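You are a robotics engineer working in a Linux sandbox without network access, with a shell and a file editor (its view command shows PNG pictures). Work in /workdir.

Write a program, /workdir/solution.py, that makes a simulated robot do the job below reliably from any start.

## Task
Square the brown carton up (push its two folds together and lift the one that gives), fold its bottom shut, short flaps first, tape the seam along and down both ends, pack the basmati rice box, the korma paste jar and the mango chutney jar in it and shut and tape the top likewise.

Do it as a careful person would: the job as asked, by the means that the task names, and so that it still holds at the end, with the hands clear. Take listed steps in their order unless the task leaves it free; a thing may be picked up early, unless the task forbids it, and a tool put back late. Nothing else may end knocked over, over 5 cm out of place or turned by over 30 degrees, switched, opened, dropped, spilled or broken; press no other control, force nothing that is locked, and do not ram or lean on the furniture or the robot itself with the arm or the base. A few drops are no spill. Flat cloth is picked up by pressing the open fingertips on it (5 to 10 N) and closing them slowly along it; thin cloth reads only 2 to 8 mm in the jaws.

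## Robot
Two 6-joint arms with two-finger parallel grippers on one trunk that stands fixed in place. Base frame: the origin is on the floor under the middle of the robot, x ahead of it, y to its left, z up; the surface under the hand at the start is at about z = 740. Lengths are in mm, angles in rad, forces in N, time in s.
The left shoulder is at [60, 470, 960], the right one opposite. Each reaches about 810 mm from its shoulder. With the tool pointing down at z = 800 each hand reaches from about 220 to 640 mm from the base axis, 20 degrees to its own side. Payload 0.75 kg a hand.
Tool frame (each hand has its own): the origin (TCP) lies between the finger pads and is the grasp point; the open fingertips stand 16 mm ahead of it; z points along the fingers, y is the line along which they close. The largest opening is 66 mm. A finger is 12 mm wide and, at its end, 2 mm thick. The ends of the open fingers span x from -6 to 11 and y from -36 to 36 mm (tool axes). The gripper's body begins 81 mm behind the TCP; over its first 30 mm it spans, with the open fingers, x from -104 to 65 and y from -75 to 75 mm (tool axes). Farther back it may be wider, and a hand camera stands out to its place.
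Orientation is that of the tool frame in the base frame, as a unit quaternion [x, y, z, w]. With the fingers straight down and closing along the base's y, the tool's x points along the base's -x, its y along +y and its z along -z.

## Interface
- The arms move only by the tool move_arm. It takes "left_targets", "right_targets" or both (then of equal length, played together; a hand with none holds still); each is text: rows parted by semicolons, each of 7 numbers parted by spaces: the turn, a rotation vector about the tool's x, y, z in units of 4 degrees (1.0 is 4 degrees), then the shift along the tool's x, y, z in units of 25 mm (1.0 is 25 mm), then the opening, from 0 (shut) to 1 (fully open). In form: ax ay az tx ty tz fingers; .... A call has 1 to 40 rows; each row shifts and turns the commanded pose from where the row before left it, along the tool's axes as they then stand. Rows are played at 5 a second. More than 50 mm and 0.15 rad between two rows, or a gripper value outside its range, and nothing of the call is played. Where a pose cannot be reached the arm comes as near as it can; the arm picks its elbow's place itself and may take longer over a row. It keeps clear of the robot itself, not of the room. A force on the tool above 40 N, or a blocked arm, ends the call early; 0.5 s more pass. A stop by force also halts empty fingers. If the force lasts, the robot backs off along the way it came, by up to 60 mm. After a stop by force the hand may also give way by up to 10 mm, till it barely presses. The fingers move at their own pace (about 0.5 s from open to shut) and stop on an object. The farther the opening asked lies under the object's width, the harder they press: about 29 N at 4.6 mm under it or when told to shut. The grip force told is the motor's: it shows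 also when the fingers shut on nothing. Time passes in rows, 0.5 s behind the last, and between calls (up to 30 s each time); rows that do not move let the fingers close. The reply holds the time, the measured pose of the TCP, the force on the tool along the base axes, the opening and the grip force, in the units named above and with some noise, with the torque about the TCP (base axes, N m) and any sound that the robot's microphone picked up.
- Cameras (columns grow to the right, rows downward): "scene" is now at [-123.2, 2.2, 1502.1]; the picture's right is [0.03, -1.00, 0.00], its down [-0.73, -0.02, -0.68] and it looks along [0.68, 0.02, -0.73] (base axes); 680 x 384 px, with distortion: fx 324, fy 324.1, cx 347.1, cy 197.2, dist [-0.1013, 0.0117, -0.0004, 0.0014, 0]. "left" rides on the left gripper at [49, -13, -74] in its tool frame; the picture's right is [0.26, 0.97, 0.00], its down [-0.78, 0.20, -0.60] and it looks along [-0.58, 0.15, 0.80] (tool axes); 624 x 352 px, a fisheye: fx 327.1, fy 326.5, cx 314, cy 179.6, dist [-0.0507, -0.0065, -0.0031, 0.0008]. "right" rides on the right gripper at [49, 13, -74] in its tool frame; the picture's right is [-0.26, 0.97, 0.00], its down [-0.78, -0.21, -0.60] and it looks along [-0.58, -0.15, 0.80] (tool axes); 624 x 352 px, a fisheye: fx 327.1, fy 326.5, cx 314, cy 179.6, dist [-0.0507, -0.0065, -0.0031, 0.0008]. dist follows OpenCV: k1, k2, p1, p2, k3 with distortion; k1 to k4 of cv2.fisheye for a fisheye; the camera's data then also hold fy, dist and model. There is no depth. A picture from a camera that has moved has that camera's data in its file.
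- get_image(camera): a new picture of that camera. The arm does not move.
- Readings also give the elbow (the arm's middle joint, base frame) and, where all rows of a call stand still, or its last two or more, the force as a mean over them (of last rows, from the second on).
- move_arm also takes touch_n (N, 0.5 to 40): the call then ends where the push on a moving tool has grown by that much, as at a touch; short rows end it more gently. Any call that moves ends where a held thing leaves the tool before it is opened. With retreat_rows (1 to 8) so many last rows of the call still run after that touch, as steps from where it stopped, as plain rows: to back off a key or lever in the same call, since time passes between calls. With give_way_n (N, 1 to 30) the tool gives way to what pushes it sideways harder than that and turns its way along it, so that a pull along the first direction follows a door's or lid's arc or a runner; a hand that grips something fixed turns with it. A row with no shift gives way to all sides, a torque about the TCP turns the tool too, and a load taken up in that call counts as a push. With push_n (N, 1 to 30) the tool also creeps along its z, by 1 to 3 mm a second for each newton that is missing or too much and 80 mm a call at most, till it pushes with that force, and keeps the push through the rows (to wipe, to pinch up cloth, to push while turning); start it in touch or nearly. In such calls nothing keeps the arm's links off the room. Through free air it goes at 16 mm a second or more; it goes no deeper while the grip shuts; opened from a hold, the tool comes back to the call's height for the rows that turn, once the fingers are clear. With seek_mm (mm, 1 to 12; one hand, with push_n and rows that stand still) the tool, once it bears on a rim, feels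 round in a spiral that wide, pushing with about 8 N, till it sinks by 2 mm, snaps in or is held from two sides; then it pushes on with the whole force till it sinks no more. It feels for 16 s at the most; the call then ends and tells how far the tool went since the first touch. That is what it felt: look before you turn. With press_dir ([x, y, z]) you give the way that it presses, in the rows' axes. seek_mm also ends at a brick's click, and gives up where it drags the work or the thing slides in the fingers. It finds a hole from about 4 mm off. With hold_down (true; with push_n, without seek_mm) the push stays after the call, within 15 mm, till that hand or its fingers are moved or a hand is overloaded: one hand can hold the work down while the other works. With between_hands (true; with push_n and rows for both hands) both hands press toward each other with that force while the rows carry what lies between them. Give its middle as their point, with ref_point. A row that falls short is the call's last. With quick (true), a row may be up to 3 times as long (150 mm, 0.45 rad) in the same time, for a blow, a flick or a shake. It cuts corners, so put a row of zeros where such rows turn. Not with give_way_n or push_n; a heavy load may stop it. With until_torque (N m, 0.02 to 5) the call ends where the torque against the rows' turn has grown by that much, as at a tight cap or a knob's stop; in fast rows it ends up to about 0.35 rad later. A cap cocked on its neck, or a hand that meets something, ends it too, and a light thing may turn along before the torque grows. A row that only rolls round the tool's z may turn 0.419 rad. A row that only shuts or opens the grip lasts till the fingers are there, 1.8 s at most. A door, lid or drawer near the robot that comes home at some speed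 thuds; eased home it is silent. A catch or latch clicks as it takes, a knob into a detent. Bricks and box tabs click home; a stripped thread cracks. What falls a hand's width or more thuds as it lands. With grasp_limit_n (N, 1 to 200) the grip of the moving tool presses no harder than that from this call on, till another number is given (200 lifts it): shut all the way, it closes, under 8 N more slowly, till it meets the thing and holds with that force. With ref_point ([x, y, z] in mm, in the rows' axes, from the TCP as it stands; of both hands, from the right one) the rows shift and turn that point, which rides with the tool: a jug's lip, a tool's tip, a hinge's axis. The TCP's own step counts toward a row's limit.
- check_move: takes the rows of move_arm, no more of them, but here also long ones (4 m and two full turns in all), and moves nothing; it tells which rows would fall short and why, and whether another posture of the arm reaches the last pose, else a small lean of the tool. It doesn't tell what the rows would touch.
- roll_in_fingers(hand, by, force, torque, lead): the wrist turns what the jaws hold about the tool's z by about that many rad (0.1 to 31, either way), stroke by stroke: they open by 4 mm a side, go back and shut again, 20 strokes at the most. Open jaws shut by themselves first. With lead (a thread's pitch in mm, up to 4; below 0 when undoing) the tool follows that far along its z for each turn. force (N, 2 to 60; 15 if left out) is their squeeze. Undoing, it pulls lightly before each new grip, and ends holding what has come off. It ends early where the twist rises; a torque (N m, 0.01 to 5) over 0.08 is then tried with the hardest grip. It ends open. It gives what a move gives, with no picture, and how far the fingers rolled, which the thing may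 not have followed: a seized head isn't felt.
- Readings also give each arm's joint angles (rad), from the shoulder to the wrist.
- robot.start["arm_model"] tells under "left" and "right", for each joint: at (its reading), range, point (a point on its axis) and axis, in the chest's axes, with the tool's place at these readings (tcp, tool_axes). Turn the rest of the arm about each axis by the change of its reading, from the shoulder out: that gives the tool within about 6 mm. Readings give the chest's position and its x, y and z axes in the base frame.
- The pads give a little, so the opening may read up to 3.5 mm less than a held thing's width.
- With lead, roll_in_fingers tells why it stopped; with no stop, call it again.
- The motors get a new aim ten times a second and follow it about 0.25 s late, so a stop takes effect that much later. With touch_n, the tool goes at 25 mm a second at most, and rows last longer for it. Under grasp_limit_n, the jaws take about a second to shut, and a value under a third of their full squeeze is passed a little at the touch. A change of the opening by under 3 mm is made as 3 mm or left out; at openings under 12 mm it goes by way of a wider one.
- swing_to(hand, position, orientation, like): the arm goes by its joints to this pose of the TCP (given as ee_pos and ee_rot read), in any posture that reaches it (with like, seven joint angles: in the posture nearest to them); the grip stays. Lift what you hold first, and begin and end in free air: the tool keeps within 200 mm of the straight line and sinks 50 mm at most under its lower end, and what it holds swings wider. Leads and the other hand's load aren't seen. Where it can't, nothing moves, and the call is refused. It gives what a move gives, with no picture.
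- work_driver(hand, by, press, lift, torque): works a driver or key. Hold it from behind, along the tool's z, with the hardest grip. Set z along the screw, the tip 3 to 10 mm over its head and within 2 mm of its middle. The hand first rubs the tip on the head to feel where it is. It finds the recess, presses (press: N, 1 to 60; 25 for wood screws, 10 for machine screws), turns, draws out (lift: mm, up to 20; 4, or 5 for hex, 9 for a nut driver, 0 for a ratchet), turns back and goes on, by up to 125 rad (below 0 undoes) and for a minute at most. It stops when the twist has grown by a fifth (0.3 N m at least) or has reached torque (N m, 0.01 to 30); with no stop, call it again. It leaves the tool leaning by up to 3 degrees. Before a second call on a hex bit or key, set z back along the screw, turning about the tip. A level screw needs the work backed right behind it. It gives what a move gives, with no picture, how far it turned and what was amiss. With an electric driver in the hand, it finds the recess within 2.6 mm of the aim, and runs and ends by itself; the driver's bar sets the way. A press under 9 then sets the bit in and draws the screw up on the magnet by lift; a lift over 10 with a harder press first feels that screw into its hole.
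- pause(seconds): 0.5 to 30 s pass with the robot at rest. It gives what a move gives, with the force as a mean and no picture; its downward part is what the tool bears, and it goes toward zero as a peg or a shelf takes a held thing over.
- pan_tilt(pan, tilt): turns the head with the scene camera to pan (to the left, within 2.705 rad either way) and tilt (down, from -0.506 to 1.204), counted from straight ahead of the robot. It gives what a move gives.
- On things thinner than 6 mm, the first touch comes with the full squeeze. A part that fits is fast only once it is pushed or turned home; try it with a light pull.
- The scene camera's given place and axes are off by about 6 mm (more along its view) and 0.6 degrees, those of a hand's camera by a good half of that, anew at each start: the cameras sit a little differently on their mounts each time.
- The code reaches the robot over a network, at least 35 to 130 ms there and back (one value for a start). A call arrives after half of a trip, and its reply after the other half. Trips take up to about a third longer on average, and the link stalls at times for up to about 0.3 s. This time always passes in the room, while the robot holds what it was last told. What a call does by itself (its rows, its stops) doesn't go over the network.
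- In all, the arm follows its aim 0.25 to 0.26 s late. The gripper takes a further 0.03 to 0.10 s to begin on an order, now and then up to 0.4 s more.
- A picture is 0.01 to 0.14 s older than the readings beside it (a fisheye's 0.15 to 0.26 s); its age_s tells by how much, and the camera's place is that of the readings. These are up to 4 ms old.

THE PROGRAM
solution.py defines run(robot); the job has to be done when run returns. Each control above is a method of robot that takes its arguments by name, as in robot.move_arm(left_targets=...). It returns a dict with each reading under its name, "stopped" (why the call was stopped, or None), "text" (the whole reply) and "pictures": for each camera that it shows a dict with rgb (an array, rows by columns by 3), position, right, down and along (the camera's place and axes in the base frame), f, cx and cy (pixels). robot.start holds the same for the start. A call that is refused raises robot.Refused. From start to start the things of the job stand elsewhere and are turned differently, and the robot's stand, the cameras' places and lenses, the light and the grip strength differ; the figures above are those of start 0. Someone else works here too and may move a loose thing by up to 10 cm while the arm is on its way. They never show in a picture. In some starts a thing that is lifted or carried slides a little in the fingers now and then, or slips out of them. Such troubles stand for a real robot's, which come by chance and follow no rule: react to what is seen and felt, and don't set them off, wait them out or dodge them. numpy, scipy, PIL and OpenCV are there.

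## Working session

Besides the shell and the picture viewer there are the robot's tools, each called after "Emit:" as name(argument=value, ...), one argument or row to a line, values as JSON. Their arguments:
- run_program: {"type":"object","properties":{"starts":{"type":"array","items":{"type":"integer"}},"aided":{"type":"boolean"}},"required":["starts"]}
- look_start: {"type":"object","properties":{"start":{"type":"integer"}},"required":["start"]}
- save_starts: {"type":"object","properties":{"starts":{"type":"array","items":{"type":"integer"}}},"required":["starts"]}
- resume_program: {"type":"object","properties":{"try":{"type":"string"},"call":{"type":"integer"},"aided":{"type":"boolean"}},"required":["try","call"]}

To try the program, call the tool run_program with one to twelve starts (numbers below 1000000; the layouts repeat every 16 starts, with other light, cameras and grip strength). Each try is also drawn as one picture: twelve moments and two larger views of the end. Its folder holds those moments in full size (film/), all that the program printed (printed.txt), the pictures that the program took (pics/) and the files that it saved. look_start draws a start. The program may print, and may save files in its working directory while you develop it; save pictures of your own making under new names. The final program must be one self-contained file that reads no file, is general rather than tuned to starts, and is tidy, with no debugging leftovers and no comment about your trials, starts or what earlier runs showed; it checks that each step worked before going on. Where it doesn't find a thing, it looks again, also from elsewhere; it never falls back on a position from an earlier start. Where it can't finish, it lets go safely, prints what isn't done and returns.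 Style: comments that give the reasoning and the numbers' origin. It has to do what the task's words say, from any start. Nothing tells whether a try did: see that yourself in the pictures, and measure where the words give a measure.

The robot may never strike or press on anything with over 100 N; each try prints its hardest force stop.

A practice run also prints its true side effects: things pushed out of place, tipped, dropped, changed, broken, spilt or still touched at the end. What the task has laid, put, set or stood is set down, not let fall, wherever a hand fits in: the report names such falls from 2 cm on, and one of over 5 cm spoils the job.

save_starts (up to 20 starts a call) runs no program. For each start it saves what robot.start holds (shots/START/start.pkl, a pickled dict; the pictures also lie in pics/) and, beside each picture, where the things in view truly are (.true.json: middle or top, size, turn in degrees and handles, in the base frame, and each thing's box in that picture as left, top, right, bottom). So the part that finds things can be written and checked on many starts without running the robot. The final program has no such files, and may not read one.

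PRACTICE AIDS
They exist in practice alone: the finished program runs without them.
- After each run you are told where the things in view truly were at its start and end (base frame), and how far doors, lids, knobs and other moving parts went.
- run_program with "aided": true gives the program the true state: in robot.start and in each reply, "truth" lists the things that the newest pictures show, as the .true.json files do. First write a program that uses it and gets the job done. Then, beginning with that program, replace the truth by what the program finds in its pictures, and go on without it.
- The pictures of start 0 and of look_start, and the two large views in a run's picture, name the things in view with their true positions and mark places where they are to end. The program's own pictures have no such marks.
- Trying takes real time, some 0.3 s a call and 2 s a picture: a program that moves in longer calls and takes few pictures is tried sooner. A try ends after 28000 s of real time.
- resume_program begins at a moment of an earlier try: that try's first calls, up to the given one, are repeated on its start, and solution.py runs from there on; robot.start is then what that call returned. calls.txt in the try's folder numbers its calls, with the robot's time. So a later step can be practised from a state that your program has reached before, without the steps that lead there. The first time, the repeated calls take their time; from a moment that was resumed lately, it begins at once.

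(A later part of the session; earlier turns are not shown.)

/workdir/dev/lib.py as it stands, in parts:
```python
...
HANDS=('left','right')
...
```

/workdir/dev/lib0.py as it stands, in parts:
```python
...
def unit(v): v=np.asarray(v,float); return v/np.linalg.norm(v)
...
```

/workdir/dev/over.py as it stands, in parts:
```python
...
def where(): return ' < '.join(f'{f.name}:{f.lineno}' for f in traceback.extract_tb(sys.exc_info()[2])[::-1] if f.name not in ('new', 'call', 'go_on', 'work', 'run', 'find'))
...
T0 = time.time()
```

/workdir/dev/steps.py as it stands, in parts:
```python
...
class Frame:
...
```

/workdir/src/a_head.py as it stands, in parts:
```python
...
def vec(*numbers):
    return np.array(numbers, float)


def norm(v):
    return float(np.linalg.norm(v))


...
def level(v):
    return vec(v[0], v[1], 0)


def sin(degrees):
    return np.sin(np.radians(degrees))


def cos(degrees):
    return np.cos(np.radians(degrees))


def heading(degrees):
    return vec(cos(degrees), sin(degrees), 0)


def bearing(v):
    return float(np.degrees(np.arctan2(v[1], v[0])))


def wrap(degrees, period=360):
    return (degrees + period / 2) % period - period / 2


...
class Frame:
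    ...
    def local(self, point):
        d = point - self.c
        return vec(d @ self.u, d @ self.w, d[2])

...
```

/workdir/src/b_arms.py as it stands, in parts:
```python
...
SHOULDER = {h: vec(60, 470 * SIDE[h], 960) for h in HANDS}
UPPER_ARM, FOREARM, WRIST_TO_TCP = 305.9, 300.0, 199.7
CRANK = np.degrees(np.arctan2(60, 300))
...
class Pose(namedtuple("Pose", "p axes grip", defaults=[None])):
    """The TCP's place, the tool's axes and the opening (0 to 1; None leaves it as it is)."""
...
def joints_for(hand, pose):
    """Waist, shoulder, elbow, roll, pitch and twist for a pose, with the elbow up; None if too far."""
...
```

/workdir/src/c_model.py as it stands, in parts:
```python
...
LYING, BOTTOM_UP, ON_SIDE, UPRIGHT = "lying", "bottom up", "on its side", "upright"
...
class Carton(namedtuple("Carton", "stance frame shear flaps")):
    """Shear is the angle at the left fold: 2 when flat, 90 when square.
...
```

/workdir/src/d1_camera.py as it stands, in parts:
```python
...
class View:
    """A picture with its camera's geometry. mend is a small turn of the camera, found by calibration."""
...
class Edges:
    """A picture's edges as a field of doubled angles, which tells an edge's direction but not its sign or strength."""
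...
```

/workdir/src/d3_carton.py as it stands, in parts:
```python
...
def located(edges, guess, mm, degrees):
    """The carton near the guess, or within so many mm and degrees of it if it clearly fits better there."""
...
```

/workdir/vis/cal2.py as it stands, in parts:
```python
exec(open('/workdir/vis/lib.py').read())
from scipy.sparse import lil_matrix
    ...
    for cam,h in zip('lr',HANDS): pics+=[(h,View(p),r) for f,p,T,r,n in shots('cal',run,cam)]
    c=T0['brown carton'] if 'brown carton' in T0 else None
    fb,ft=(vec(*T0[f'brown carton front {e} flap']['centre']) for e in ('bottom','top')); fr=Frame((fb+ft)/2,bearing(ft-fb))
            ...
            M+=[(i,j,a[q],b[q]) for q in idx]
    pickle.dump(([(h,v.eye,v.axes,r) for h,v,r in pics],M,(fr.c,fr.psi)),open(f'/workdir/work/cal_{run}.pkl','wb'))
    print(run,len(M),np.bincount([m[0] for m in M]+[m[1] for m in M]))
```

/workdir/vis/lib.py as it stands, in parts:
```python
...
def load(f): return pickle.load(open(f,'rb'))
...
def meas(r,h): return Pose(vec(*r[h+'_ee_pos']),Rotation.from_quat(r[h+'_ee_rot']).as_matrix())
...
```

```bash
cd /workdir && cat src/c_model.py src/d1_camera.py src/d3_carton.py src/d4_eyes.py
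```

```text
# ------------------------------------------------------------------------------------------------
# The things of the job, as measured
# ------------------------------------------------------------------------------------------------

HALF_LONG, HALF_SHORT, CARD = 110, 75, 3.5     # half the carton's inside, and the card's thickness
HALF_WALL, FLAP = 51, 76
SHORT_DROP = 4                                 # the short flaps hinge one card's thickness under the long ones
LYING, BOTTOM_UP, ON_SIDE, UPRIGHT = "lying", "bottom up", "on its side", "upright"
# Height of the upper long flaps' hinges: on its open top flaps, and on its shut bottom.
HINGE = {BOTTOM_UP: TABLE + 177, UPRIGHT: TABLE + 105}
SHUT = {BOTTOM_UP: (90,) * 4 + (0,) * 4, UPRIGHT: (90,) * 8}


class Carton(namedtuple("Carton", "stance frame shear flaps")):
    """Shear is the angle at the left fold: 2 when flat, 90 when square.

    Flaps are the bottom's left, right, front and back, then the top's: 0 in line with the wall,
    90 shut. The frame is at the middle of the lowest wall when lying, else at the carton's middle.
    """


Good = namedtuple("Good", "p yaw")
RICE, KORMA, MANGO = "rice box", "korma jar", "mango jar"
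GOODS = (RICE, KORMA, MANGO)
RICE_HALF, JAR_RADIUS, LID_RADIUS, GOOD_TOP = (52.5, 23), 27, 22, TABLE + 66


def discs(name, middle, yaw):
    """Middles of the jar-sized discs that cover a thing: the rice box counts as three in a row."""
    return [middle + along * heading(yaw) for along in ((-32, 0, 32) if name == RICE else (0,))]


# The tape gun lies on its side; in its frame, w runs from the handle toward the roller.
HANDLE_U, HANDLE_W, HANDLE_HALF, HANDLE_TOP = -17, (-156, -30), 11, TABLE + 44
ROLL = (10, 38)                                # (u, w) of the roll's axle
# The right hand holds the handle with its fingers leaned toward the roller, which is then here in the tool's axes.
GUN_LEAN = 45
ROLLER, ROLLER_AXLE, ROLLER_RADIUS = turn(Y, -GUN_LEAN) @ vec(176, 42, 12), turn(Y, -GUN_LEAN) @ Z, 13
TWIST = 7                                      # of the gun in the jaws, pressed on a wall
TAPE_DOWN = 52                                 # the roller's way down each end; the tape reaches some 15 mm farther

# ------------------------------------------------------------------------------------------------
# Pictures
# ------------------------------------------------------------------------------------------------

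class View:
    """A picture with its camera's geometry. mend is a small turn of the camera, found by calibration."""

    def __init__(self, picture, mend=np.eye(3), scale=1):
        self.rgb = cv2.resize(np.float32(picture["rgb"]), None, fx=scale, fy=scale, interpolation=cv2.INTER_AREA)
        self.eye = vec(*picture["position"])
        a, _, b = np.linalg.svd(np.column_stack([picture["right"], picture["down"], picture["along"]]))
        self.axes = a @ b @ mend
        self.focal = scale * vec(picture["f"], picture["fy"])
        self.middle = scale * (vec(picture["cx"], picture["cy"]) + 0.5) - 0.5
        self.dist, self.fisheye = vec(*picture["dist"]), picture["model"] == "fisheye"

    def pixels(self, points):
        x, y, z = np.moveaxis((points - self.eye) @ self.axes, -1, 0)
        k = self.dist
        if self.fisheye:
            r = np.hypot(x, y) + 1e-9
            t = np.arctan2(r, z)
            scale = t * np.polyval([*k[::-1], 1], t * t) / r
            return np.stack([x * scale, y * scale], -1) * self.focal + self.middle
        x, y = x / z, y / z
        r2 = x * x + y * y
        scale = 1 + r2 * (k[0] + r2 * (k[1] + r2 * k[4]))
        return np.stack([x * scale + 2 * k[2] * x * y + k[3] * (r2 + 2 * x * x),
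                         y * scale + k[2] * (r2 + 2 * y * y) + 2 * k[3] * x * y], -1) * self.focal + self.middle

    def rays(self, pixels):
        matrix = np.vstack([np.column_stack([np.diag(self.focal), self.middle]), Z])
        undistort = cv2.fisheye.undistortPoints if self.fisheye else cv2.undistortPoints
        flat = undistort(np.asarray(pixels, float).reshape(-1, 1, 2), matrix, self.dist).reshape(np.shape(pixels))
        return np.concatenate([flat, np.ones_like(flat[..., :1])], -1) @ self.axes.T

    def onto(self, points, origin, normal):
        """The points, moved along their lines of sight into a plane."""
        rays = points - self.eye
        return self.eye + rays * ((origin - self.eye) @ normal / (rays @ normal))[..., None]

    def sample(self, image, points):
        """An image of the picture's size, read off where the points appear; 0 outside it."""
        return read_off(image, self.pixels(points))


def read_off(image, pixels):
    flat = np.float32(pixels).reshape(-1, 2)
    rows = np.pad(flat, ((0, -len(flat) % 1024), (0, 0))).reshape(-1, 1024, 2)
    values = cv2.remap(np.float32(image), rows, None, cv2.INTER_LINEAR).reshape(-1, *image.shape[2:])
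    return values[:len(flat)].reshape(*pixels.shape[:-1], *image.shape[2:])


def fingertip_in(view, empty, pose):
    """The pixel of a shut hand's fingertips, and where the readings put it; None if it can't be made out.

    The fingers are a dark wedge that the picture without hands doesn't have.
    """
    tip = pose.p + TIP * pose.axes[:, 2]
    ahead = unit(view.pixels(tip) - view.pixels(pose.p))
    expected = max(view.pixels(tip + np.outer((-6, 6), pose.axes[:, 0])), key=ahead.dot)
    offsets = np.stack(np.meshgrid(*[np.arange(-22, 22, 0.5)] * 2), -1)
    now, before = (read_off(v.rgb, expected + offsets).max(-1) for v in (view, empty))
    dark = ndimage.binary_opening((now < 0.55 * before) & (now < 0.45 * np.percentile(before, 80)), np.ones((2, 2)))
    labels, count = ndimage.label(dark)
    if not count:
        return None
    wedge = offsets[labels == np.bincount(labels.ravel())[1:].argmax() + 1]
    end = wedge[wedge @ ahead > (wedge @ ahead).max() - 0.7].mean(0)
    return (expected + end, expected) if len(wedge) > 600 and norm(end) < 15 else None


def camera_mend(view, pairs):
    """The small turn of the camera that brings expected pixels onto the seen ones.

    The hands are truly about 2 pixels from their readings; the camera's axes are off by about 0.6 degrees.
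    """
    seen, expected = (view.rays(np.array(pixels)) @ view.axes for pixels in zip(*pairs))

    def misses(spin):
        turned = expected @ Rotation.from_rotvec(spin).as_matrix()
        return np.concatenate([((turned / turned[:, 2:] - seen)[:, :2] * view.focal).ravel() / 2,
                               np.degrees(spin) / (0.7, 0.7, 0.35)])

    return Rotation.from_rotvec(optimize.least_squares(misses, np.zeros(3), loss="soft_l1").x).as_matrix()


def blurred(image, sigma):
    return cv2.GaussianBlur(np.float32(image), (0, 0), sigma)


class Edges:
    """A picture's edges as a field of doubled angles, which tells an edge's direction but not its sign or strength."""

    def __init__(self, view):
        self.view = view
        red, green, blue = np.moveaxis(np.log(blurred(view.rgb, 0.7) + 10), -1, 0)
        # Card differs from pine more in hue than in brightness, so hue counts more.
        channels = np.dstack([(red + green + blue) / 3, 2 * (red - green), 1.5 * (green - blue)])
        dx, dy = (cv2.Sobel(channels, cv2.CV_32F, *order, scale=1 / 8) for order in ((1, 0), (0, 1)))
        field = np.dstack([(dx * dx - dy * dy).sum(-1), (2 * dx * dy).sum(-1)])
        field /= (dx * dx + dy * dy).sum(-1, keepdims=True) + 0.025 ** 2
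        # The robot is dark and grey, and what it hides neither speaks for a fit nor against it.
        robot = ndimage.binary_opening((red - blue < 0.4) & (red < np.percentile(red, 80) - 0.6), np.ones((3, 3)))
        free = np.float32(~ndimage.binary_dilation(robot, iterations=2))[..., None]
        field = (field - blurred(field, 8)) * free
        self.fine, self.coarse = (np.dstack([blurred(field, sigma) * gain, free]) for sigma, gain in ((0.6, 1), (2, 1.8)))

    def support(self, points, tangents, field):
        """For each point of an outline, how well the picture shows an edge there: about 0.5 if so, -0.12 if not."""
        pixels = self.view.pixels(points)
        x, y = np.moveaxis(self.view.pixels(points + tangents) - pixels, -1, 0)
        a, b, free = np.moveaxis(read_off(field, pixels), -1, 0)
        return (a * (y * y - x * x) - b * 2 * x * y) / (x * x + y * y + 1e-3) - 0.12 * free


def panels(carton):
    """Corners of the four walls and the eight flaps, in the carton's frame as (u, w, z). Each starts with its hinge."""
    to_back, to_top, height = {LYING: (Z, Y, CARD + HALF_SHORT * sin(carton.shear)),
                               BOTTOM_UP: (Y, -Z, FLAP + HALF_WALL), ON_SIDE: (-Z, -Y, HALF_SHORT + CARD),
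                               UPRIGHT: (-Y, Z, HALF_WALL + CARD / 2)}[carton.stance]
    across = to_back * sin(carton.shear) - X * cos(carton.shear)
    to_left = X * sin(carton.shear) + to_back * cos(carton.shear)
    middle = (TABLE + height) * Z - (carton.stance == LYING) * HALF_SHORT * cos(carton.shear) * X
    sides = [(s * HALF_LONG * X, s * to_left, HALF_SHORT * across, HALF_WALL - SHORT_DROP) for s in (1, -1)]
    sides += [(s * HALF_SHORT * across, s * to_back, HALF_LONG * X, HALF_WALL) for s in (-1, 1)]

    def panel(start, half, length):
        return [start - half, start + half, start + half + length, start - half + length]

    walls = [panel(middle + at + CARD * out - HALF_WALL * to_top, half + CARD * unit(half) * sin(carton.shear),
                   2 * HALF_WALL * to_top) for at, out, half, _ in sides]
    flaps = [panel(middle + at + CARD * (1 - abs(sin(angle)) / 2) * out + end * hinge * to_top, half,
                   FLAP * (end * to_top * cos(angle) - out * sin(angle)))
             for (at, out, half, hinge), end, angle in zip(sides * 2, [-1] * 4 + [1] * 4, carton.flaps)]
    return np.array(walls + flaps)


def outline(carton, eye, step=12):
    """Points on the carton's edges that the eye sees, in its frame, with their tangents and weights."""
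    quads = panels(carton)
    lines = [(wall[i], wall[(i + 1) % 4], 1) for wall in quads[:2] for i in (1, 3)]
    for k, (flap, angle) in enumerate(zip(quads[4:], carton.flaps)):
        # A crease that is hardly bent hardly shows, and tape hides the edges of a shut long flap.
        lines.append((*quads[k % 4].reshape(2, 2, 3)[k // 4], np.clip(abs(angle) / 25, 0.1, 1)))
        if k % 4 < 2 or angle < 88:
            lines += [(flap[i], flap[(i + 1) % 4], 1) for i in (1, 2, 3)]
    rows = []
    for a, b, weight in lines:
        count = round(norm(b - a) / step)
        t = (np.arange(count)[:, None] + 0.5) / count
        rows.append(np.hstack([a + t * (b - a), np.tile([*unit(b - a), weight], (count, 1))]))
    rows = np.vstack(rows)
    # A point is hidden if its line of sight passes through a panel, which is tested in the panel's own axes.
    own = np.stack([quads[:, 1] - quads[:, 0], quads[:, 3] - quads[:, 0]], 1)
    sizes = np.linalg.norm(own, axis=-1)
    own = own / sizes[..., None]
    own = np.concatenate([own, np.cross(own[:, :1], own[:, 1:])], 1)
    start = np.einsum("kij,nkj->nki", own, rows[:, None, :3] - quads[:, 0])
    sight = carton.frame.local(eye) - rows[:, :3]
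    sight = np.einsum("kij,nj->nki", own, sight / np.linalg.norm(sight, axis=1, keepdims=True))
    way = -start[..., 2] / (sight[..., 2] + 1e-9)
    hit = (start + way[..., None] * sight)[..., :2]
    rows = rows[~((way > 4) & (hit > 2).all(-1) & (hit < sizes - 2).all(-1)).any(1)]
    return rows[:, :3], rows[:, 3:6], rows[:, 6]


def match(edges, carton, places, field, step=12):
    """How well the carton fits the picture at each of some places."""
    points, tangents, weights = outline(carton, edges.view.eye, step)
    return edges.support(placed(points, places), turned(tangents, places), field) @ weights * step


def around(frame, mm, degrees, counts):
    return lattice((*frame.c[:2], frame.psi, 0), (mm, mm, degrees, 0), (counts[0], *counts, 0))


def refined(edges, carton, shears):
    """The best fit near a rough one, by ever finer grids; gives its score, too."""
    for mm, field in ((10, edges.coarse), (5, edges.fine), (2.5, edges.fine), (1.2, edges.fine)):
        options = []
        for shear in {np.clip(carton.shear + mm * k, *shears) for k in (-0.4, -0.2, 0, 0.2, 0.4)}:
            places = around(carton.frame, mm, 0.35 * mm, (2, 2))
            scores = match(edges, carton._replace(shear=shear), places, field)
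            options.append((scores.max(), shear, places[scores.argmax()]))
        score, shear, (x, y, psi, _) = max(options, key=lambda option: option[0])
        carton = carton._replace(frame=Frame((x, y), psi), shear=shear)
    return score, carton


def fit_flaps(edges, carton, ranges):
    """Turns each flap within its range to where the picture fits best; a flap that doesn't show stays as expected."""
    place = around(carton.frame, 0, 0, (0, 0))
    for k, (least, most) in ranges.items():
        angles = np.arange(least, most + 1, 4)
        options = [carton._replace(flaps=(*carton.flaps[:k], angle, *carton.flaps[k + 1:])) for angle in angles]
        scores = [match(edges, option, place, edges.fine, 8)[0] for option in options]
        carton = options[np.argmax(scores - np.minimum(abs(angles - carton.flaps[k]) / 2, 20))]
    return carton


def search(edges, guess, mm, degrees, shears):
    """The best fit within so many mm and degrees of the guess, its shear within a range; gives its score, too."""
    places = around(guess.frame, mm, degrees, (int(np.ceil(mm / 9)), int(np.ceil(degrees / 4))))
    found = []
    for shear in np.linspace(*shears, 1 + int(np.ptp(shears) / 5)):
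        scores = match(edges, guess._replace(shear=shear), places, edges.coarse, 20)
        found += [(scores[i], shear, places[i]) for i in np.argsort(-scores)[:20]]
    starts = []
    for _, shear, (x, y, psi, _) in sorted(found, key=lambda option: -option[0]):
        frame = Frame((x, y), psi)
        if len(starts) < 4 and not any(frame.near(other.frame, 15, 6) and abs(shear - other.shear) < 8 for other in starts):
            starts.append(guess._replace(frame=frame, shear=shear))
    return max((refined(edges, start, shears) for start in starts), key=lambda option: option[0])


def located(edges, guess, mm, degrees):
    """The carton near the guess, or within so many mm and degrees of it if it clearly fits better there."""
    if max(guess.flaps[:2]) > 50:
        shears = 90, 90
    elif guess.shear < 5:
        shears = 2, 2
    else:
        shears = max(2, guess.shear - 20), guess.shear + 20
    score, carton = search(edges, guess, 27, 8, shears)
    if mm:
        _, far = search(edges, guess, mm, degrees, shears if degrees > 30 else (carton.shear,) * 2)
        far_score, far = refined(edges, far, shears)
        if far_score > 1.1 * score + 15:
            return far_score, far
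    return score, carton


def offset_in(view, carton):
    """How far from its known place a hand's camera sees the carton."""
    edges, known = Edges(view), (*carton.frame.c[:2], carton.frame.psi, 0)
    _, place = climb(lambda places: match(edges, carton, places, edges.coarse, 6),
                     lattice(known, (28, 28, 0, 12), (7, 7, 0, 2)), (3, 3, 2, 4), 2)
    return (place - known)[[0, 1, 3]]


def tape_down(view, carton, end):
    """How far the tape runs down an end wall (1: left, -1: right), as a strip more vivid than the card beside it."""
    w, depth = np.meshgrid(np.arange(-60, 61, 2), np.arange(14, 70, 2))
    wall = carton.frame.at(end * (HALF_LONG + CARD), w[..., None], HINGE[carton.stance] - depth[..., None])
    vivid = view.sample(tints(view), wall).sum(-1)
    taped = (vivid > np.percentile(vivid, 30, axis=1, keepdims=True) + 0.13).sum(1) >= 15
    return 12 + 2 * int(np.cumprod(taped).sum()) if taped[0] else 0


def tape_along(view, carton):
    """The share of the seam that has tape on both its sides."""
    u, w = np.meshgrid(np.linspace(-100, 100, 41), (-4, 4), indexing="ij")
    seam = carton.frame.at(u[..., None], w[..., None], HINGE[carton.stance] + 2)
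    return (view.sample(coloured(tints(view), ORANGE), seam).min(-1) > 0.4).mean()


class Eyes:
    """Takes the pictures and finds the things of the job in them."""

    def __init__(self, arms):
        self.arms, self.mend = arms, np.eye(3)

    def view(self, camera="scene", scale=1):
        picture = self.arms.call("get_image", camera=camera)["pictures"][camera]
        return View(picture, self.mend if camera == "scene" else np.eye(3), scale)

    def calibrate(self):
        """The head's camera is off by some 15 mm at the table. Fingertips shown to it, 120 mm up, take that out."""
        arms, shown = self.arms, []
        arms.call("pan_tilt", pan=-0.04, tilt=0.88)
        for tips in (((340, 70, 870), (340, -190, 870)), ((430, 190, 860), (450, -400, 860))):
            poses = {h: fingers_at(h, vec(*tip), SIDE[h] * Y, 20, SIDE[h] * 90) for h, tip in zip(HANDS, tips)}
            arms.swing({h: pose.shifted(60 * Z) for h, pose in poses.items()})
            arms.glide(poses, rest=2)
            view = self.view()
            shown += [(view, arms.measured(hand)) for hand in HANDS]
        for hand in HANDS:
            arms.put_at(hand, HOME[hand])
        empty = self.view()
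        pairs = [pair for pair in (fingertip_in(view, empty, pose) for view, pose in shown) if pair]
        if pairs:
            self.mend = camera_mend(empty, pairs)

    def find(self, what, hand, detect, least, view=None):
        """Tries the head's camera, then the hand's own from four places, its picture shrunk to the head's scale."""
        score, found = detect(view or self.view())
        if score >= least:
            return found
        for x, y in ((300, 470), (420, 330), (300, 240), (360, 60)):
            self.arms.swing({hand: within_reach(hand, Pose(vec(x, y * SIDE[hand], 1060), DOWN, 1))})
            score, found = detect(self.view(hand, 0.5))
            if score >= least:
                self.arms.put_at(hand, HOME[hand])
                return found
        raise Setback(f"the {what} is nowhere to be seen")

    def carton(self, expected, before, lost):
        """The carton after a step, which may have left it as before; with lost, it may be anywhere near."""
        ranges = {k: (int(min(pair)) - 16, min(int(max(pair)) + 16, 108 if k % 4 < 2 else 92))
                  for k, pair in enumerate(zip(expected.flaps, before.flaps)) if np.ptp(pair) > 15}

        def detect(view):
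            edges, reach = Edges(view), (170, 44) if lost else (110, 16)
            score, carton = located(edges, expected, *reach)
            if before is not expected:
                other_score, other = located(edges, before, *reach)
                if other_score > 1.1 * score:
                    score, carton = other_score, other
            return score, fit_flaps(edges, carton, dict(reversed(ranges.items())))

        # The score is in mm of edge, each worth about 0.3: even the shut carton has more than 350.
        return self.find("carton", "right", detect, 270)

    def carton_by_hands(self, guess, mm=0):
        """The carton while the hands hide part of it."""
        return located(Edges(self.view()), guess, mm, 12)[1]

    def carton_under_hand(self, hand, carton):
        """The hand's camera errs as the hand's readings do, so the frame that it sees is the right one for that hand."""
        return Frame(carton.frame.c + offset_in(self.view(hand, 0.3), carton), carton.frame.psi)

    def goods(self, names):
        view = self.view()
        return {name: self.find(name, "left", rice_in if name == RICE else lambda v: jar_in(v, name), 0.5, view)
                for name in names}

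    def good_under_hand(self, name, good):
        score, seen = top_in(self.view("left"), name, good)
        if score < (0.55 if name == RICE else 0.8):
            raise Setback(f"the {name} is not under the hand")
        return seen

    def room(self, name, good):
        return room_in(self.view(), name, good)

    def gun(self):
        return self.find("tape gun", "right", gun_in, 0.5)

    def gun_under_hand(self, gun):
        score, seen = handle_in(self.view("right"), gun)
        if score < 0.7:
            raise Setback("the tape gun is not under the hand")
        return seen

    def roller(self, guess, normal, origin=None):
        """The roller in the right tool's axes. It lies in a plane through the origin, or else through the guess."""
        view, hand = self.view(), self.arms.measured("right")
        lying, expected = hand.axes @ turn(Y, -GUN_LEAN), hand.p + hand.axes @ guess
        plane = expected if origin is None else origin, normal
        score, seen = roller_in(view, lying[:, (1, 0, 2)] * (-1, 1, -1), view.onto(expected, *plane))
        return hand.axes.T @ (view.onto(seen if score > 0.55 else expected, *plane) - hand.p)

    def tape_on(self, carton):
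        """The share of the seam under tape, and its lengths down both ends; the right hand looks behind the carton."""
        view = self.view()
        if tape_along(view, carton) < 0.5:
            return 0, 0, 0
        pose = Pose(carton.frame.at(-205, -15, HINGE[carton.stance] + 60), turn(Z, carton.frame.psi + 90) @ DOWN, 1)
        self.arms.swing({"right": within_reach("right", pose)})
        behind = self.view("right", 0.3)
        behind.eye -= offset_in(behind, carton._replace(flaps=SHUT[carton.stance]))
        self.arms.put_at("right", HOME["right"])
        return tape_along(view, carton), tape_down(view, carton, 1), tape_down(behind, carton, -1)
```

```bash
cd /workdir && python3 - <<'E'
s=open('vis/cal2.py').read()
a=s.index("    c=T0['brown carton'] if"); b=s.index("    F=[]")
s=s[:a]+"""    bb=T0['brown carton back bottom flap']; 
    w=unit(level(vec(*bb['pivot'])-vec(*bb['centre']))); 
    e=Edges(View(p0)); sc,ct=located(e,Carton(LYING,Frame(vec(*T0['brown carton inside']['top']),bearing(w)),2,(0,)*8),170,44); fr=ct.frame; print(sc,fr.c,fr.psi,bearing(w))
"""+s[b:]
open('vis/cal2.py','w').write(s)
E
time python3 vis/cal2.py 128_start53 128_start54 128_start47 128_start41
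```

```text
704.5953151103181 [474.5 -71.1   0. ] -17.432071375636653 -16.557071375636653
128_start53 6029 [417 132 148 271  65 114 275 170 287 308 119  78  93 142  59 190 157 125 131 200 214  91 430 372 342 496 528 401 416 414 443 341 264 280 276 192 327 355 243 350 388 315 396 272 431]
636.4820233469145 [ 456.2 -196.1    0. ] 1.085 0.0
128_start54 7404 [554 242 292 404 144 159 451 341 418 725 389 294 121 313 333 379 327 263 325 274 332 301 478 274 282 302 450 583 417 280 436 477 179 218 210 113 242 267 160 333 414 406 420 191 295]
545.2438897266516 [ 437.7 -148.4    0. ] 1.83 0.0
128_start47 5384 [537 111 196 331 126 129 282 249 386 435 129 211  71 163 174 201 217 143 166 186 186 197 373 171 244 319 364 353 351 226 383 212 150 192 155  63 185 305 180 350 242 369 294 229 232]Traceback (most recent call last):
  File "/workdir/vis/cal2.py", line 9, in <module>
    bb=T0['brown carton back bottom flap'];
       ~~^^^^^^^^^^^^^^^^^^^^^^^^^^^^^^^^^
KeyError: 'brown carton back bottom flap'

real	5m18.659s
user	4m55.518s
sys	0m36.492s
```

```bash
cd /workdir && cat > vis/cal3.py <<'E'
exec(open('/workdir/vis/lib.py').read())
from scipy.sparse import lil_matrix
for run in sys.argv[1:]:
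    pics,M,(c,psi)=load(f'/workdir/work/cal_{run}.pkl'); fr=Frame(c,psi)
    I,Jx=np.array([m[0] for m in M]),np.array([m[1] for m in M]); A,B=np.array([m[2] for m in M]),np.array([m[3] for m in M])
    E=np.array([p[1] for p in pics]); ra,rb=A-E[I],B-E[Jx]
    loc=np.array([fr.local(p) for p in (A+B)/2]); du=np.maximum(loc[:,0]-113,-263-loc[:,0]); dw=abs(loc[:,1])-127; d=np.maximum(du,dw)
    keep=abs(d)>25; h=np.where(d<0,751.,740.)
    I,Jx,ra,rb,h=I[keep],Jx[keep],ra[keep],rb[keep],h[keep]
    sig=np.hypot(np.linalg.norm(ra,axis=1)**2/abs(ra[:,2]),np.linalg.norm(rb,axis=1)**2/abs(rb[:,2]))/325*0.5
    n=len(pics); prior=np.tile([12,12,12,4,4,4.],(n,1)); prior[0]=[4,4,4,.4,.4,.4]; prior[1:]*=4
    def res(x):
        x=x.reshape(n,6); R=Rotation.from_rotvec(np.radians(x[:,3:])).as_matrix(); e=E+x[:,:3]
        def hit(i,r):
            r=np.einsum('nij,nj->ni',R[i],r); return e[i]+r*((h-e[i,2])/r[:,2])[:,None]
        scale=np.sqrt((e[I,2]-h)/(E[I,2]-h)*(e[Jx,2]-h)/(E[Jx,2]-h))
        return np.concatenate([((hit(I,ra)-hit(Jx,rb))[:,:2]/(sig*scale)[:,None]).ravel(),(x/prior).ravel()])
    x=np.zeros(6*n); m=len(I)
    for it in range(14):
        r=res(x); Jm=np.zeros((len(r),6*n))
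        for k in range(6*n):
            y=x.copy(); y[k]+=1e-3; Jm[:,k]=(res(y)-r)/1e-3
        e2=(r[:2*m].reshape(-1,2)**2).sum(1); w=np.ones(len(r)); 
        if it>1: w[:2*m]=np.repeat(1/(1+e2/max(2,np.median(e2)*2)),2)
        x-=np.linalg.solve(Jm.T@(Jm*w[:,None]),Jm.T@(w*r))
    print(run,m,np.sqrt(np.percentile(e2,[50,80,95])),x[:6])
    pickle.dump((pics,x.reshape(n,6)),open(f'/workdir/work/ba_{run}.pkl','wb'))
E
time OMP_NUM_THREADS=2 python3 vis/cal3.py 128_start53 128_start54 128_start47
cat > vis/cal4.py <<'E'
exec(open('/workdir/vis/lib.py').read())
for run in sys.argv[1:]:
    pics,x=load(f'/workdir/work/ba_{run}.pkl')
    for hand in HANDS:
        rows=[]
        for (h,eye,axes,r),d in zip(pics,x):
            if h!=hand: continue
            m=meas(r,h); R=Rotation.from_rotvec(np.radians(d[3:])).as_matrix()
            true=Pose(eye+d[:3]+R@(m.p-eye),R@m.axes); q=joints_for(h,m); qt=joints_for(h,true)
            if q is None or qt is None: continue
            rows.append(np.r_[q,true.p-m.p,wrap(qt-q)])
        rows=np.array(rows); print(run,hand,'mean',rows[:,6:].mean(0),'\n   sd',rows[:,6:].std(0))
        if run==sys.argv[1]: print(rows[np.argsort(rows[:,3])])
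E
python3 vis/cal4.py 128_start53 128_start54 128_start47
```

```text
128_start53 5610 [ 0.9  2.6 39.9] [ 1.7 -2.3 -6.4 -0.5 -0.  -0.2]
128_start54 6941 [ 0.7  1.6 21.6] [ 1.2 -2.7 -4.5 -0.1  0.6 -0.3]
128_start47 4991 [ 1.2  7.2 44.7] [ 1.4 -2.3  2.6  0.8  0.4 -0.2]
128_start53 left mean [-2.   6.2 -7.9  1.6 -0.2  2.3 -2.5 -1.1  2.6] 
   sd [4.7 7.9 8.5 1.3 2.  5.1 1.5 3.6 3.7]
[[  -6.4    1.   129.6  -54.7   58.5  -57.2   -3.1   -5.7   -2.7   -0.7    0.1    1.3   -2.4   -1.1    0.4]
 [ -14.9   -9.   132.7  -51.8   42.4  -51.3    0.9    0.5   -6.     1.4    1.6    0.6   -4.2    0.9    3.5]
 [ -21.4   14.9  100.4  -36.    64.3  -89.9   -5.8   -2.4   -4.2   -0.1   -0.2    1.7   -1.8   -0.9    0.3]
 [ -29.9   34.4   55.2  -23.7   94.6  -96.3  -13.5   36.6  -45.9    5.    -8.8   25.1   -6.   -17.1   17.6]
 [ -21.7   30.5   67.6  -20.8   98.4  -93.    -7.5    2.3   -2.8    0.6   -1.2    3.1   -1.5   -1.     0.9]
 [ -15.6   25.    71.6  -16.1  100.7  -14.     1.2    3.7   -7.9    1.5    1.5   -0.    -2.1    0.7    1.3]
 [ -21.9   33.1   82.2  -10.8  111.    12.9   -9.7    0.4   -7.5   -0.1   -0.5    3.    -0.6   -1.7    0.9]
 [ -19.    15.4   84.   -10.7   87.7  -57.9   -3.4    5.    -7.3    1.6   -0.1    1.9   -2.1   -0.6    1.6]
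 [ -33.    18.8   97.4  -10.2   59.7  -75.8   -2.4    4.4   -6.2    1.1    0.4    0.8   -1.9    0.1    1.3]
 [ -48.2    7.7  102.3   -5.7   68.1  -34.     2.8    7.1   -4.6    2.4    0.5    0.5   -2.9    0.5    2.9]
 [ -36.9  -14.   134.6   -2.    42.7 -112.6   -3.    10.1  -10.4    3.6   -0.5    3.    -5.5   -2.6    5.9]
 [ -37.8   25.6   85.9    0.9   71.  -147.    -7.2    4.3   -6.2    0.5   -0.7    2.4   -1.6   -1.2    0.5]
 [ -49.3   -7.5  127.9    2.5   36.2  -64.1    4.7    8.1   -6.4    3.3    0.7    0.3   -5.7    0.2    6.1]
 [ -33.1   18.3   98.5    2.5   67.7  -21.2    2.3    5.4   -6.8    2.1    1.5   -0.9   -2.7    1.1    2.4]
 [ -29.9   34.6   83.2    3.1  109.     1.3   -2.9    5.7   -6.5    1.2    0.8    0.8   -1.1    0.     1.3]
 [ -33.5   26.1   70.6    3.9   82.  -111.8   -5.6    5.3   -6.9    0.8   -0.9    2.7   -1.5   -1.2    0.3]
 [ -42.6   -4.2  115.6    7.6   69.8    4.     1.2    6.7   -5.7    2.4    0.3    0.7   -2.3   -0.4    2.3]
 [ -41.9   28.2   75.2   11.3  104.3   47.9   -2.5   -1.1   -8.1    0.     1.5   -0.4   -0.8    0.8   -0.6]
 [ -53.     0.7  121.5   11.4   48.8 -108.5   -1.1    8.3   -8.7    1.3    0.3    1.3   -1.4   -0.7    0.7]
 [ -56.8   10.2  101.8   15.3   73.   -69.7    3.3   10.2   -4.7    2.5   -0.1    0.8   -2.3   -0.1    2.5]
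 [ -62.5    5.1  113.9   18.4   54.  -103.9    2.    10.7   -4.8    2.2   -0.5    1.3   -2.7   -0.5    2.7]
 [ -59.9   10.1  107.9   20.2   64.8  -60.2    4.6   11.1   -3.5    2.8   -0.3    0.7   -2.8   -0.2    3.4]]
128_start53 right mean [-5.9  4.8 -4.2  3.  -1.7  2.9 -4.2 -3.8  0.5] 
   sd [2.9 5.  4.  0.8 0.8 1.  0.7 1.  1.1]
[[  26.5   -2.8  118.2  -42.9   55.4  -95.8   -2.6   11.8    4.4    3.    -1.7    2.8   -5.3   -2.2    1.6]
 [  46.1   -3.5  132.2  -26.6   68.    12.1   -2.3    9.9   -1.8    3.9   -0.8    1.8   -3.1   -2.3    1.2]
 [  20.2   -3.1  119.5  -25.3   68.5  -43.5   -1.6    4.6    0.8    3.    -1.7    2.9   -4.4   -2.4    0.9]
 [  37.9   -9.6  127.   -13.2   63.1    8.2   -3.3    7.8   -2.2    4.    -1.     2.1   -4.1   -2.7    1.7]
 [  19.9  -24.9  135.    -8.    70.9   40.1   -3.3    3.    -3.2    4.9   -2.2    2.7   -4.4   -2.5    2.6]
 [   5.7   -1.8  108.7   -7.9   69.6 -117.    -3.6   -1.6   -0.2    2.1   -2.5    3.5   -4.7   -3.6    0.1]
 [  40.3   10.4   92.7   -7.5   58.2  127.2   -3.6   15.6    0.6    3.5    0.     0.8   -5.5   -2.7    1.7]
 [  34.5    7.3  111.5   -0.7   62.6    5.8   -5.4    6.6   -4.2    3.3   -1.1    2.5   -4.1   -3.7    0.9]
 [   1.3    2.4  108.     0.6   80.2   25.7   -7.7   -0.1   -5.8    2.5   -2.7    4.3   -4.    -4.3    0.2]
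 [  37.2    6.4  118.     2.3   56.7   83.3   -5.    10.1   -4.2    3.9   -0.6    1.7   -4.2   -3.7    1.8]
 [  14.4   14.3   98.5    2.6   62.1  109.5   -3.6    5.    -3.1    2.5   -1.7    3.4   -4.2   -4.5    0.1]
 [  29.8   22.6   82.9    2.7   93.7   51.2   -3.7    4.7   -7.2    2.4   -1.2    2.8   -3.    -3.8   -0.3]
 [  -0.9   -9.6  122.3    3.6   70.2  -30.8   -8.2   -2.5   -5.3    2.5   -2.8    3.8   -4.4   -3.7    0.3]
 [  -8.2  -19.1  127.    11.1   71.2  -70.2   -9.5   -4.4   -5.5    2.3   -3.2    3.4   -4.6   -3.1    0.2]
 [   3.4   21.6   91.9   12.    73.9   85.    -7.3    1.8   -7.     2.1   -2.3    4.5   -3.7   -5.2   -0.8]
 [  36.8   -2.3  110.9   12.7   53.8  128.1   -3.3    9.3   -1.5    3.4   -0.7    1.4   -4.7   -3.9    1.2]
 [  29.3    4.3  114.7   13.7   73.2   18.4   -7.6    2.9   -8.6    3.5   -1.6    3.1   -3.5   -4.6    0.5]
 [  15.2   27.7   84.6   20.2   79.   -23.6   -9.8    1.3   -9.9    2.3   -2.3    4.8   -3.7   -5.3   -1. ]
 [  -7.4   -1.9  129.6   31.    33.   145.1   -8.7    0.6   -3.5    2.    -2.2    3.7   -3.3   -5.2   -1.8]
 [   4.    26.7   91.7   36.3   88.    82.1  -11.3    5.1  -14.5    2.6   -1.9    3.9   -3.6   -5.1   -0.9]
 [  22.8   16.    98.6   37.6   55.2   65.    -9.3   11.5   -7.6    4.2   -1.1    1.7   -6.1   -4.7    2.2]
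 [ -10.5  -12.2  130.6   46.8   31.6   75.8   -9.5    2.7   -3.3    2.3   -2.4    2.8   -4.4   -4.    -0.6]]
128_start54 left mean [-6.5  2.6  5.6  1.  -2.   1.8 -2.9 -0.3 -1.8] 
   sd [3.2 2.7 2.4 0.6 0.4 0.8 0.4 0.7 0.7]
128_start54 right mean [-0.8 10.6 -4.2  3.2  0.1  0.7 -3.3 -2.1  2.4] 
   sd [3.3 3.1 3.3 0.7 0.9 1.3 0.8 1.2 1.1]
128_start47 left mean [-2.4  4.6 -5.  -1.1 -1.4  2.8  3.5 -3.   3.3] 
   sd [5.6 4.7 7.7 1.1 1.  2.  1.5 1.6 1.7]
128_start47 right mean [-0.1  9.5 -4.   2.2  0.3  0.2 -1.6 -1.5  1.8] 
   sd [6.5 5.3 4.3 1.9 1.4 2.1 2.1 2.  2.5]
real	0m11.041s
user	0m16.040s
sys	0m0.167s
```

```bash
cd /workdir && python3 - <<'E'
import pickle,glob,json
f=sorted(glob.glob('shots/*/start.pkl'))[0]
d=pickle.load(open(f,'rb'))
print(json.dumps(d['arm_model']['right'])[:1500])
E
cat > vis/cal5.py <<'E'
exec(open('/workdir/vis/lib.py').read())
def rv(v): return Rotation.from_rotvec(np.radians(v)).as_matrix()
def chain(q,dl=(0,0,0)):
    waist, shoulder, elbow, roll, pitch, twist = q
    ahead, side = heading(waist), heading(waist + 90)
    upper = ahead * sin(shoulder + CRANK) + Z * cos(shoulder + CRANK)
    fore = ahead * sin(shoulder + elbow) + Z * cos(shoulder + elbow)
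    up = np.cross(fore, side)
    z = fore * cos(pitch) + (side * sin(roll) - up * cos(roll)) * sin(pitch)
    hinge = side * cos(roll) + up * sin(roll)
    y = hinge * cos(twist) + np.cross(z, hinge) * sin(twist)
    e=(UPPER_ARM+dl[0])*upper; w=e+(FOREARM+dl[1])*fore; p=w+(WRIST_TO_TCP+dl[2])*z
    ms=[(.8,e*.6),(.8,(e+w)/2),(.9,w+100*z)]
    tq=lambda o,ax,ms: sum(m*np.cross(c-o,-Z)@ax for m,c in ms)*9.81e-3
    return p,np.column_stack([np.cross(y,z),y,z]),vec(0,tq(0,side,ms),tq(e,side,ms[1:]),tq(w,fore,ms[2:]),tq(w,hinge,ms[2:]),0)
groups=dict(off=(6,5),base=(3,6),tilt=(2,1),cam=(3,3),camr=(3,.4),sag=(6,1),gain=(6,.02),link=(3,3),s1=(6,1),c1=(6,1))
def model(h,q,P):
    p0,R0,t=chain(q)
    p,R,_=chain(q+P['off']+P['sag']*t+P['gain']*q+P['s1']*sin(q)+P['c1']*cos(q),P['link']); B=rv([*P['tilt'],0])
    return SHOULDER[h]+P['base']+B@p,B@R,p0+SHOULDER[h],R0
for use in ['off cam camr','off cam camr base','off cam camr base tilt','off cam camr base tilt sag','off cam camr base tilt sag gain','off cam camr base tilt sag link']:
  print('==',use); use=use.split()
  for run in sys.argv[1:]:
    pics,x=load(f'/workdir/work/ba_{run}.pkl')
    for hand in HANDS:
        D=[(joints_for(h,meas(r,h)),eye,d) for (h,eye,axes,r),d in zip(pics,x) if h==hand]
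        def unpack(v):
            P={k:np.zeros(n) for k,(n,s) in groups.items()}; i=0
            for k in use: n,s=groups[k]; P[k]=v[i:i+n]*s; i+=n
            return P
        def err(v):
            P=unpack(v); o=[]
            for q,eye,d in D:
                p,R,p0,R0=model(hand,q,P); e=p+R@(R0.T@(eye-p0)+P['cam'])
                o.append(np.r_[e-eye-d[:3],np.degrees(Rotation.from_matrix(R@rv(P['camr'])@R0.T@rv(d[3:]).T).as_rotvec())])
            return np.array(o)
        s=optimize.least_squares(lambda v:np.r_[(err(v)/[1,1,1,.25,.25,.25]).ravel(),v*.7],np.zeros(sum(groups[k][0] for k in use)),loss='soft_l1',max_nfev=12)
        with np.printoptions(precision=2): print(run[-2:],hand[0],'mad',1.48*np.median(abs(err(s.x)),0),*([f'{k}{unpack(s.x)[k].round(1 if k!="sag" else 2)}' for k in use] if len(use)==6 else []))
E
time python3 vis/cal5.py 128_start53 128_start54 128_start47
```

```text
{"at": [0.8861, 0.17279, 0.0, 1.2713, -0.00157, 1.71164, 0.88139], "range": [[-3.05433, 3.05433], [-1.81514, 1.22173], [0.0, 0.0], [0.03491, 3.10669], [-3.05433, 3.05433], [-1.8326, 2.19911], [-3.05433, 3.05433]], "point": [[60.0, -470.0, -48.1], [60.0, -470.0, 0.0], [60.0, -470.0, 0.0], [129.7, -384.6, 285.3], [255.2, -230.9, 310.6], [317.9, -154.1, 323.2], [317.1, -155.4, 218.5]], "axis": [[0.0, 0.0, 1.0], [-0.7746, 0.6325, 0.0], [0.0, 0.0, 0.0], [-0.7746, 0.6325, 0.0], [0.6274, 0.7684, 0.1264], [-0.7745, 0.6326, -0.0016], [-0.0076, -0.0119, -0.9999]], "slides": [false, false, false, false, false, false, false], "tcp": [316.5, -156.5, 123.5], "tool_axes": [[-1.0, -0.0036, 0.0069], [-0.0037, 0.9999, -0.0119], [-0.0069, -0.0119, -0.9999]]}
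== off cam camr
53 l mad [1.33 3.48 1.42 0.65 0.55 0.27]
53 r mad [2.03 4.   2.71 0.4  0.35 0.23]
54 l mad [2.2  3.72 3.02 0.2  0.19 0.24]
54 r mad [3.48 3.98 1.24 0.46 0.45 0.14]
47 l mad [2.46 3.69 3.86 0.58 0.57 0.21]
47 r mad [5.95 4.58 2.57 0.84 0.63 0.25]
== off cam camr base
53 l mad [0.81 2.88 1.36 0.43 0.37 0.21]
53 r mad [0.66 1.02 0.62 0.19 0.19 0.09]
54 l mad [0.63 0.47 0.72 0.08 0.14 0.07]
54 r mad [1.59 0.87 0.76 0.22 0.33 0.12]
47 l mad [1.85 3.25 1.97 0.6  0.53 0.25]
47 r mad [2.18 2.48 2.32 0.5  0.6  0.21]
== off cam camr base tilt
53 l mad [0.78 2.96 1.18 0.6  0.34 0.19]
53 r mad [0.71 0.73 0.75 0.11 0.17 0.07]
54 l mad [0.85 0.48 0.58 0.12 0.12 0.07]
54 r mad [1.48 0.78 0.77 0.12 0.33 0.11]
47 l mad [1.87 2.34 1.8  0.41 0.49 0.17]
47 r mad [2.64 1.94 2.19 0.55 0.62 0.26]
== off cam camr base tilt sag
53 l mad [1.13 2.4  1.07 0.62 0.42 0.18] off[-0.1 -0.9  1.3 -1.4  0.9 -0.2] cam[-5.6  5.2 10.5] camr[ 0.6  0.5 -0. ] base[3.9 2.7 6.5] tilt[0.2 0.7] sag[-0.    0.06 -0.29  0.02  0.95  0.  ]
53 r mad [0.73 0.6  0.65 0.17 0.15 0.07] off[ 0.8 -0.6  0.4 -4.1 -2.8 -1.6] cam[1.7 0.9 2.7] camr[-0.   0.2 -0. ] base[-14.5   7.3  -1.4] tilt[-0.2  0.2] sag[-0.    0.03 -0.04  0.09  0.01  0.  ]
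54 l mad [0.94 0.47 0.42 0.1  0.14 0.06] off[ 1.3  0.1 -1.1 -3.  -0.3 -1.4] cam[-0.4  0.2 -4. ] camr[ 0.  -0.2 -0. ] base[-10.    2.8   0.8] tilt[-0.2 -0.1] sag[0.   0.02 0.24 0.4  0.02 0.  ]
54 r mad [1.36 0.97 0.82 0.13 0.3  0.12] off[ 1.6 -0.3 -1.3 -3.4 -1.1  0.9] cam[-1.   1.   2.2] camr[-0.   0.2 -0. ] base[-6.7  8.3 -3.4] tilt[-0.2  0.4] sag[ 0.   -0.    0.23  0.09 -0.46  0.  ]
47 l mad [1.67 2.13 1.48 0.44 0.4  0.15] off[-1.3 -1.4  0.6  4.2 -1.6  2.5] cam[-2.6  4.9  6.3] camr[ 0.2  0.2 -0. ] base[-9.6  2.7  5.6] tilt[1.  1.7] sag[ 0.    0.06 -0.34  0.04  0.9   0.  ]
47 r mad [2.85 2.36 2.58 0.44 0.55 0.26] off[-0.  -1.1  0.4 -2.5 -1.4  0.1] cam[-3.6 -0.2  4.7] camr[-0.  0. -0.] base[-7.4 14.5  2.5] tilt[0.5 0.9] sag[-0.    0.09 -0.05  0.48  0.18  0.  ]
== off cam camr base tilt sag gain
53 l mad [1.13 2.34 1.17 0.61 0.41 0.12]
53 r mad [1.11 1.02 0.6  0.24 0.15 0.08]
54 l mad [1.17 0.99 0.54 0.18 0.16 0.14]
54 r mad [1.39 0.75 0.71 0.12 0.33 0.16]
47 l mad [1.7  1.31 1.49 0.31 0.41 0.21]
47 r mad [2.25 2.38 2.32 0.47 0.57 0.26]
== off cam camr base tilt sag link
53 l mad [1.13 2.35 1.   0.6  0.39 0.17]
53 r mad [0.67 0.57 0.63 0.17 0.18 0.07]
54 l mad [0.8  0.51 0.41 0.11 0.14 0.06]
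54 r mad [1.11 0.88 0.61 0.13 0.41 0.11]
47 l mad [1.55 1.56 1.39 0.46 0.5  0.13]
47 r mad [2.32 1.97 2.14 0.5  0.55 0.26]
real	2m0.225s
user	1m59.948s
sys	0m0.071s
```

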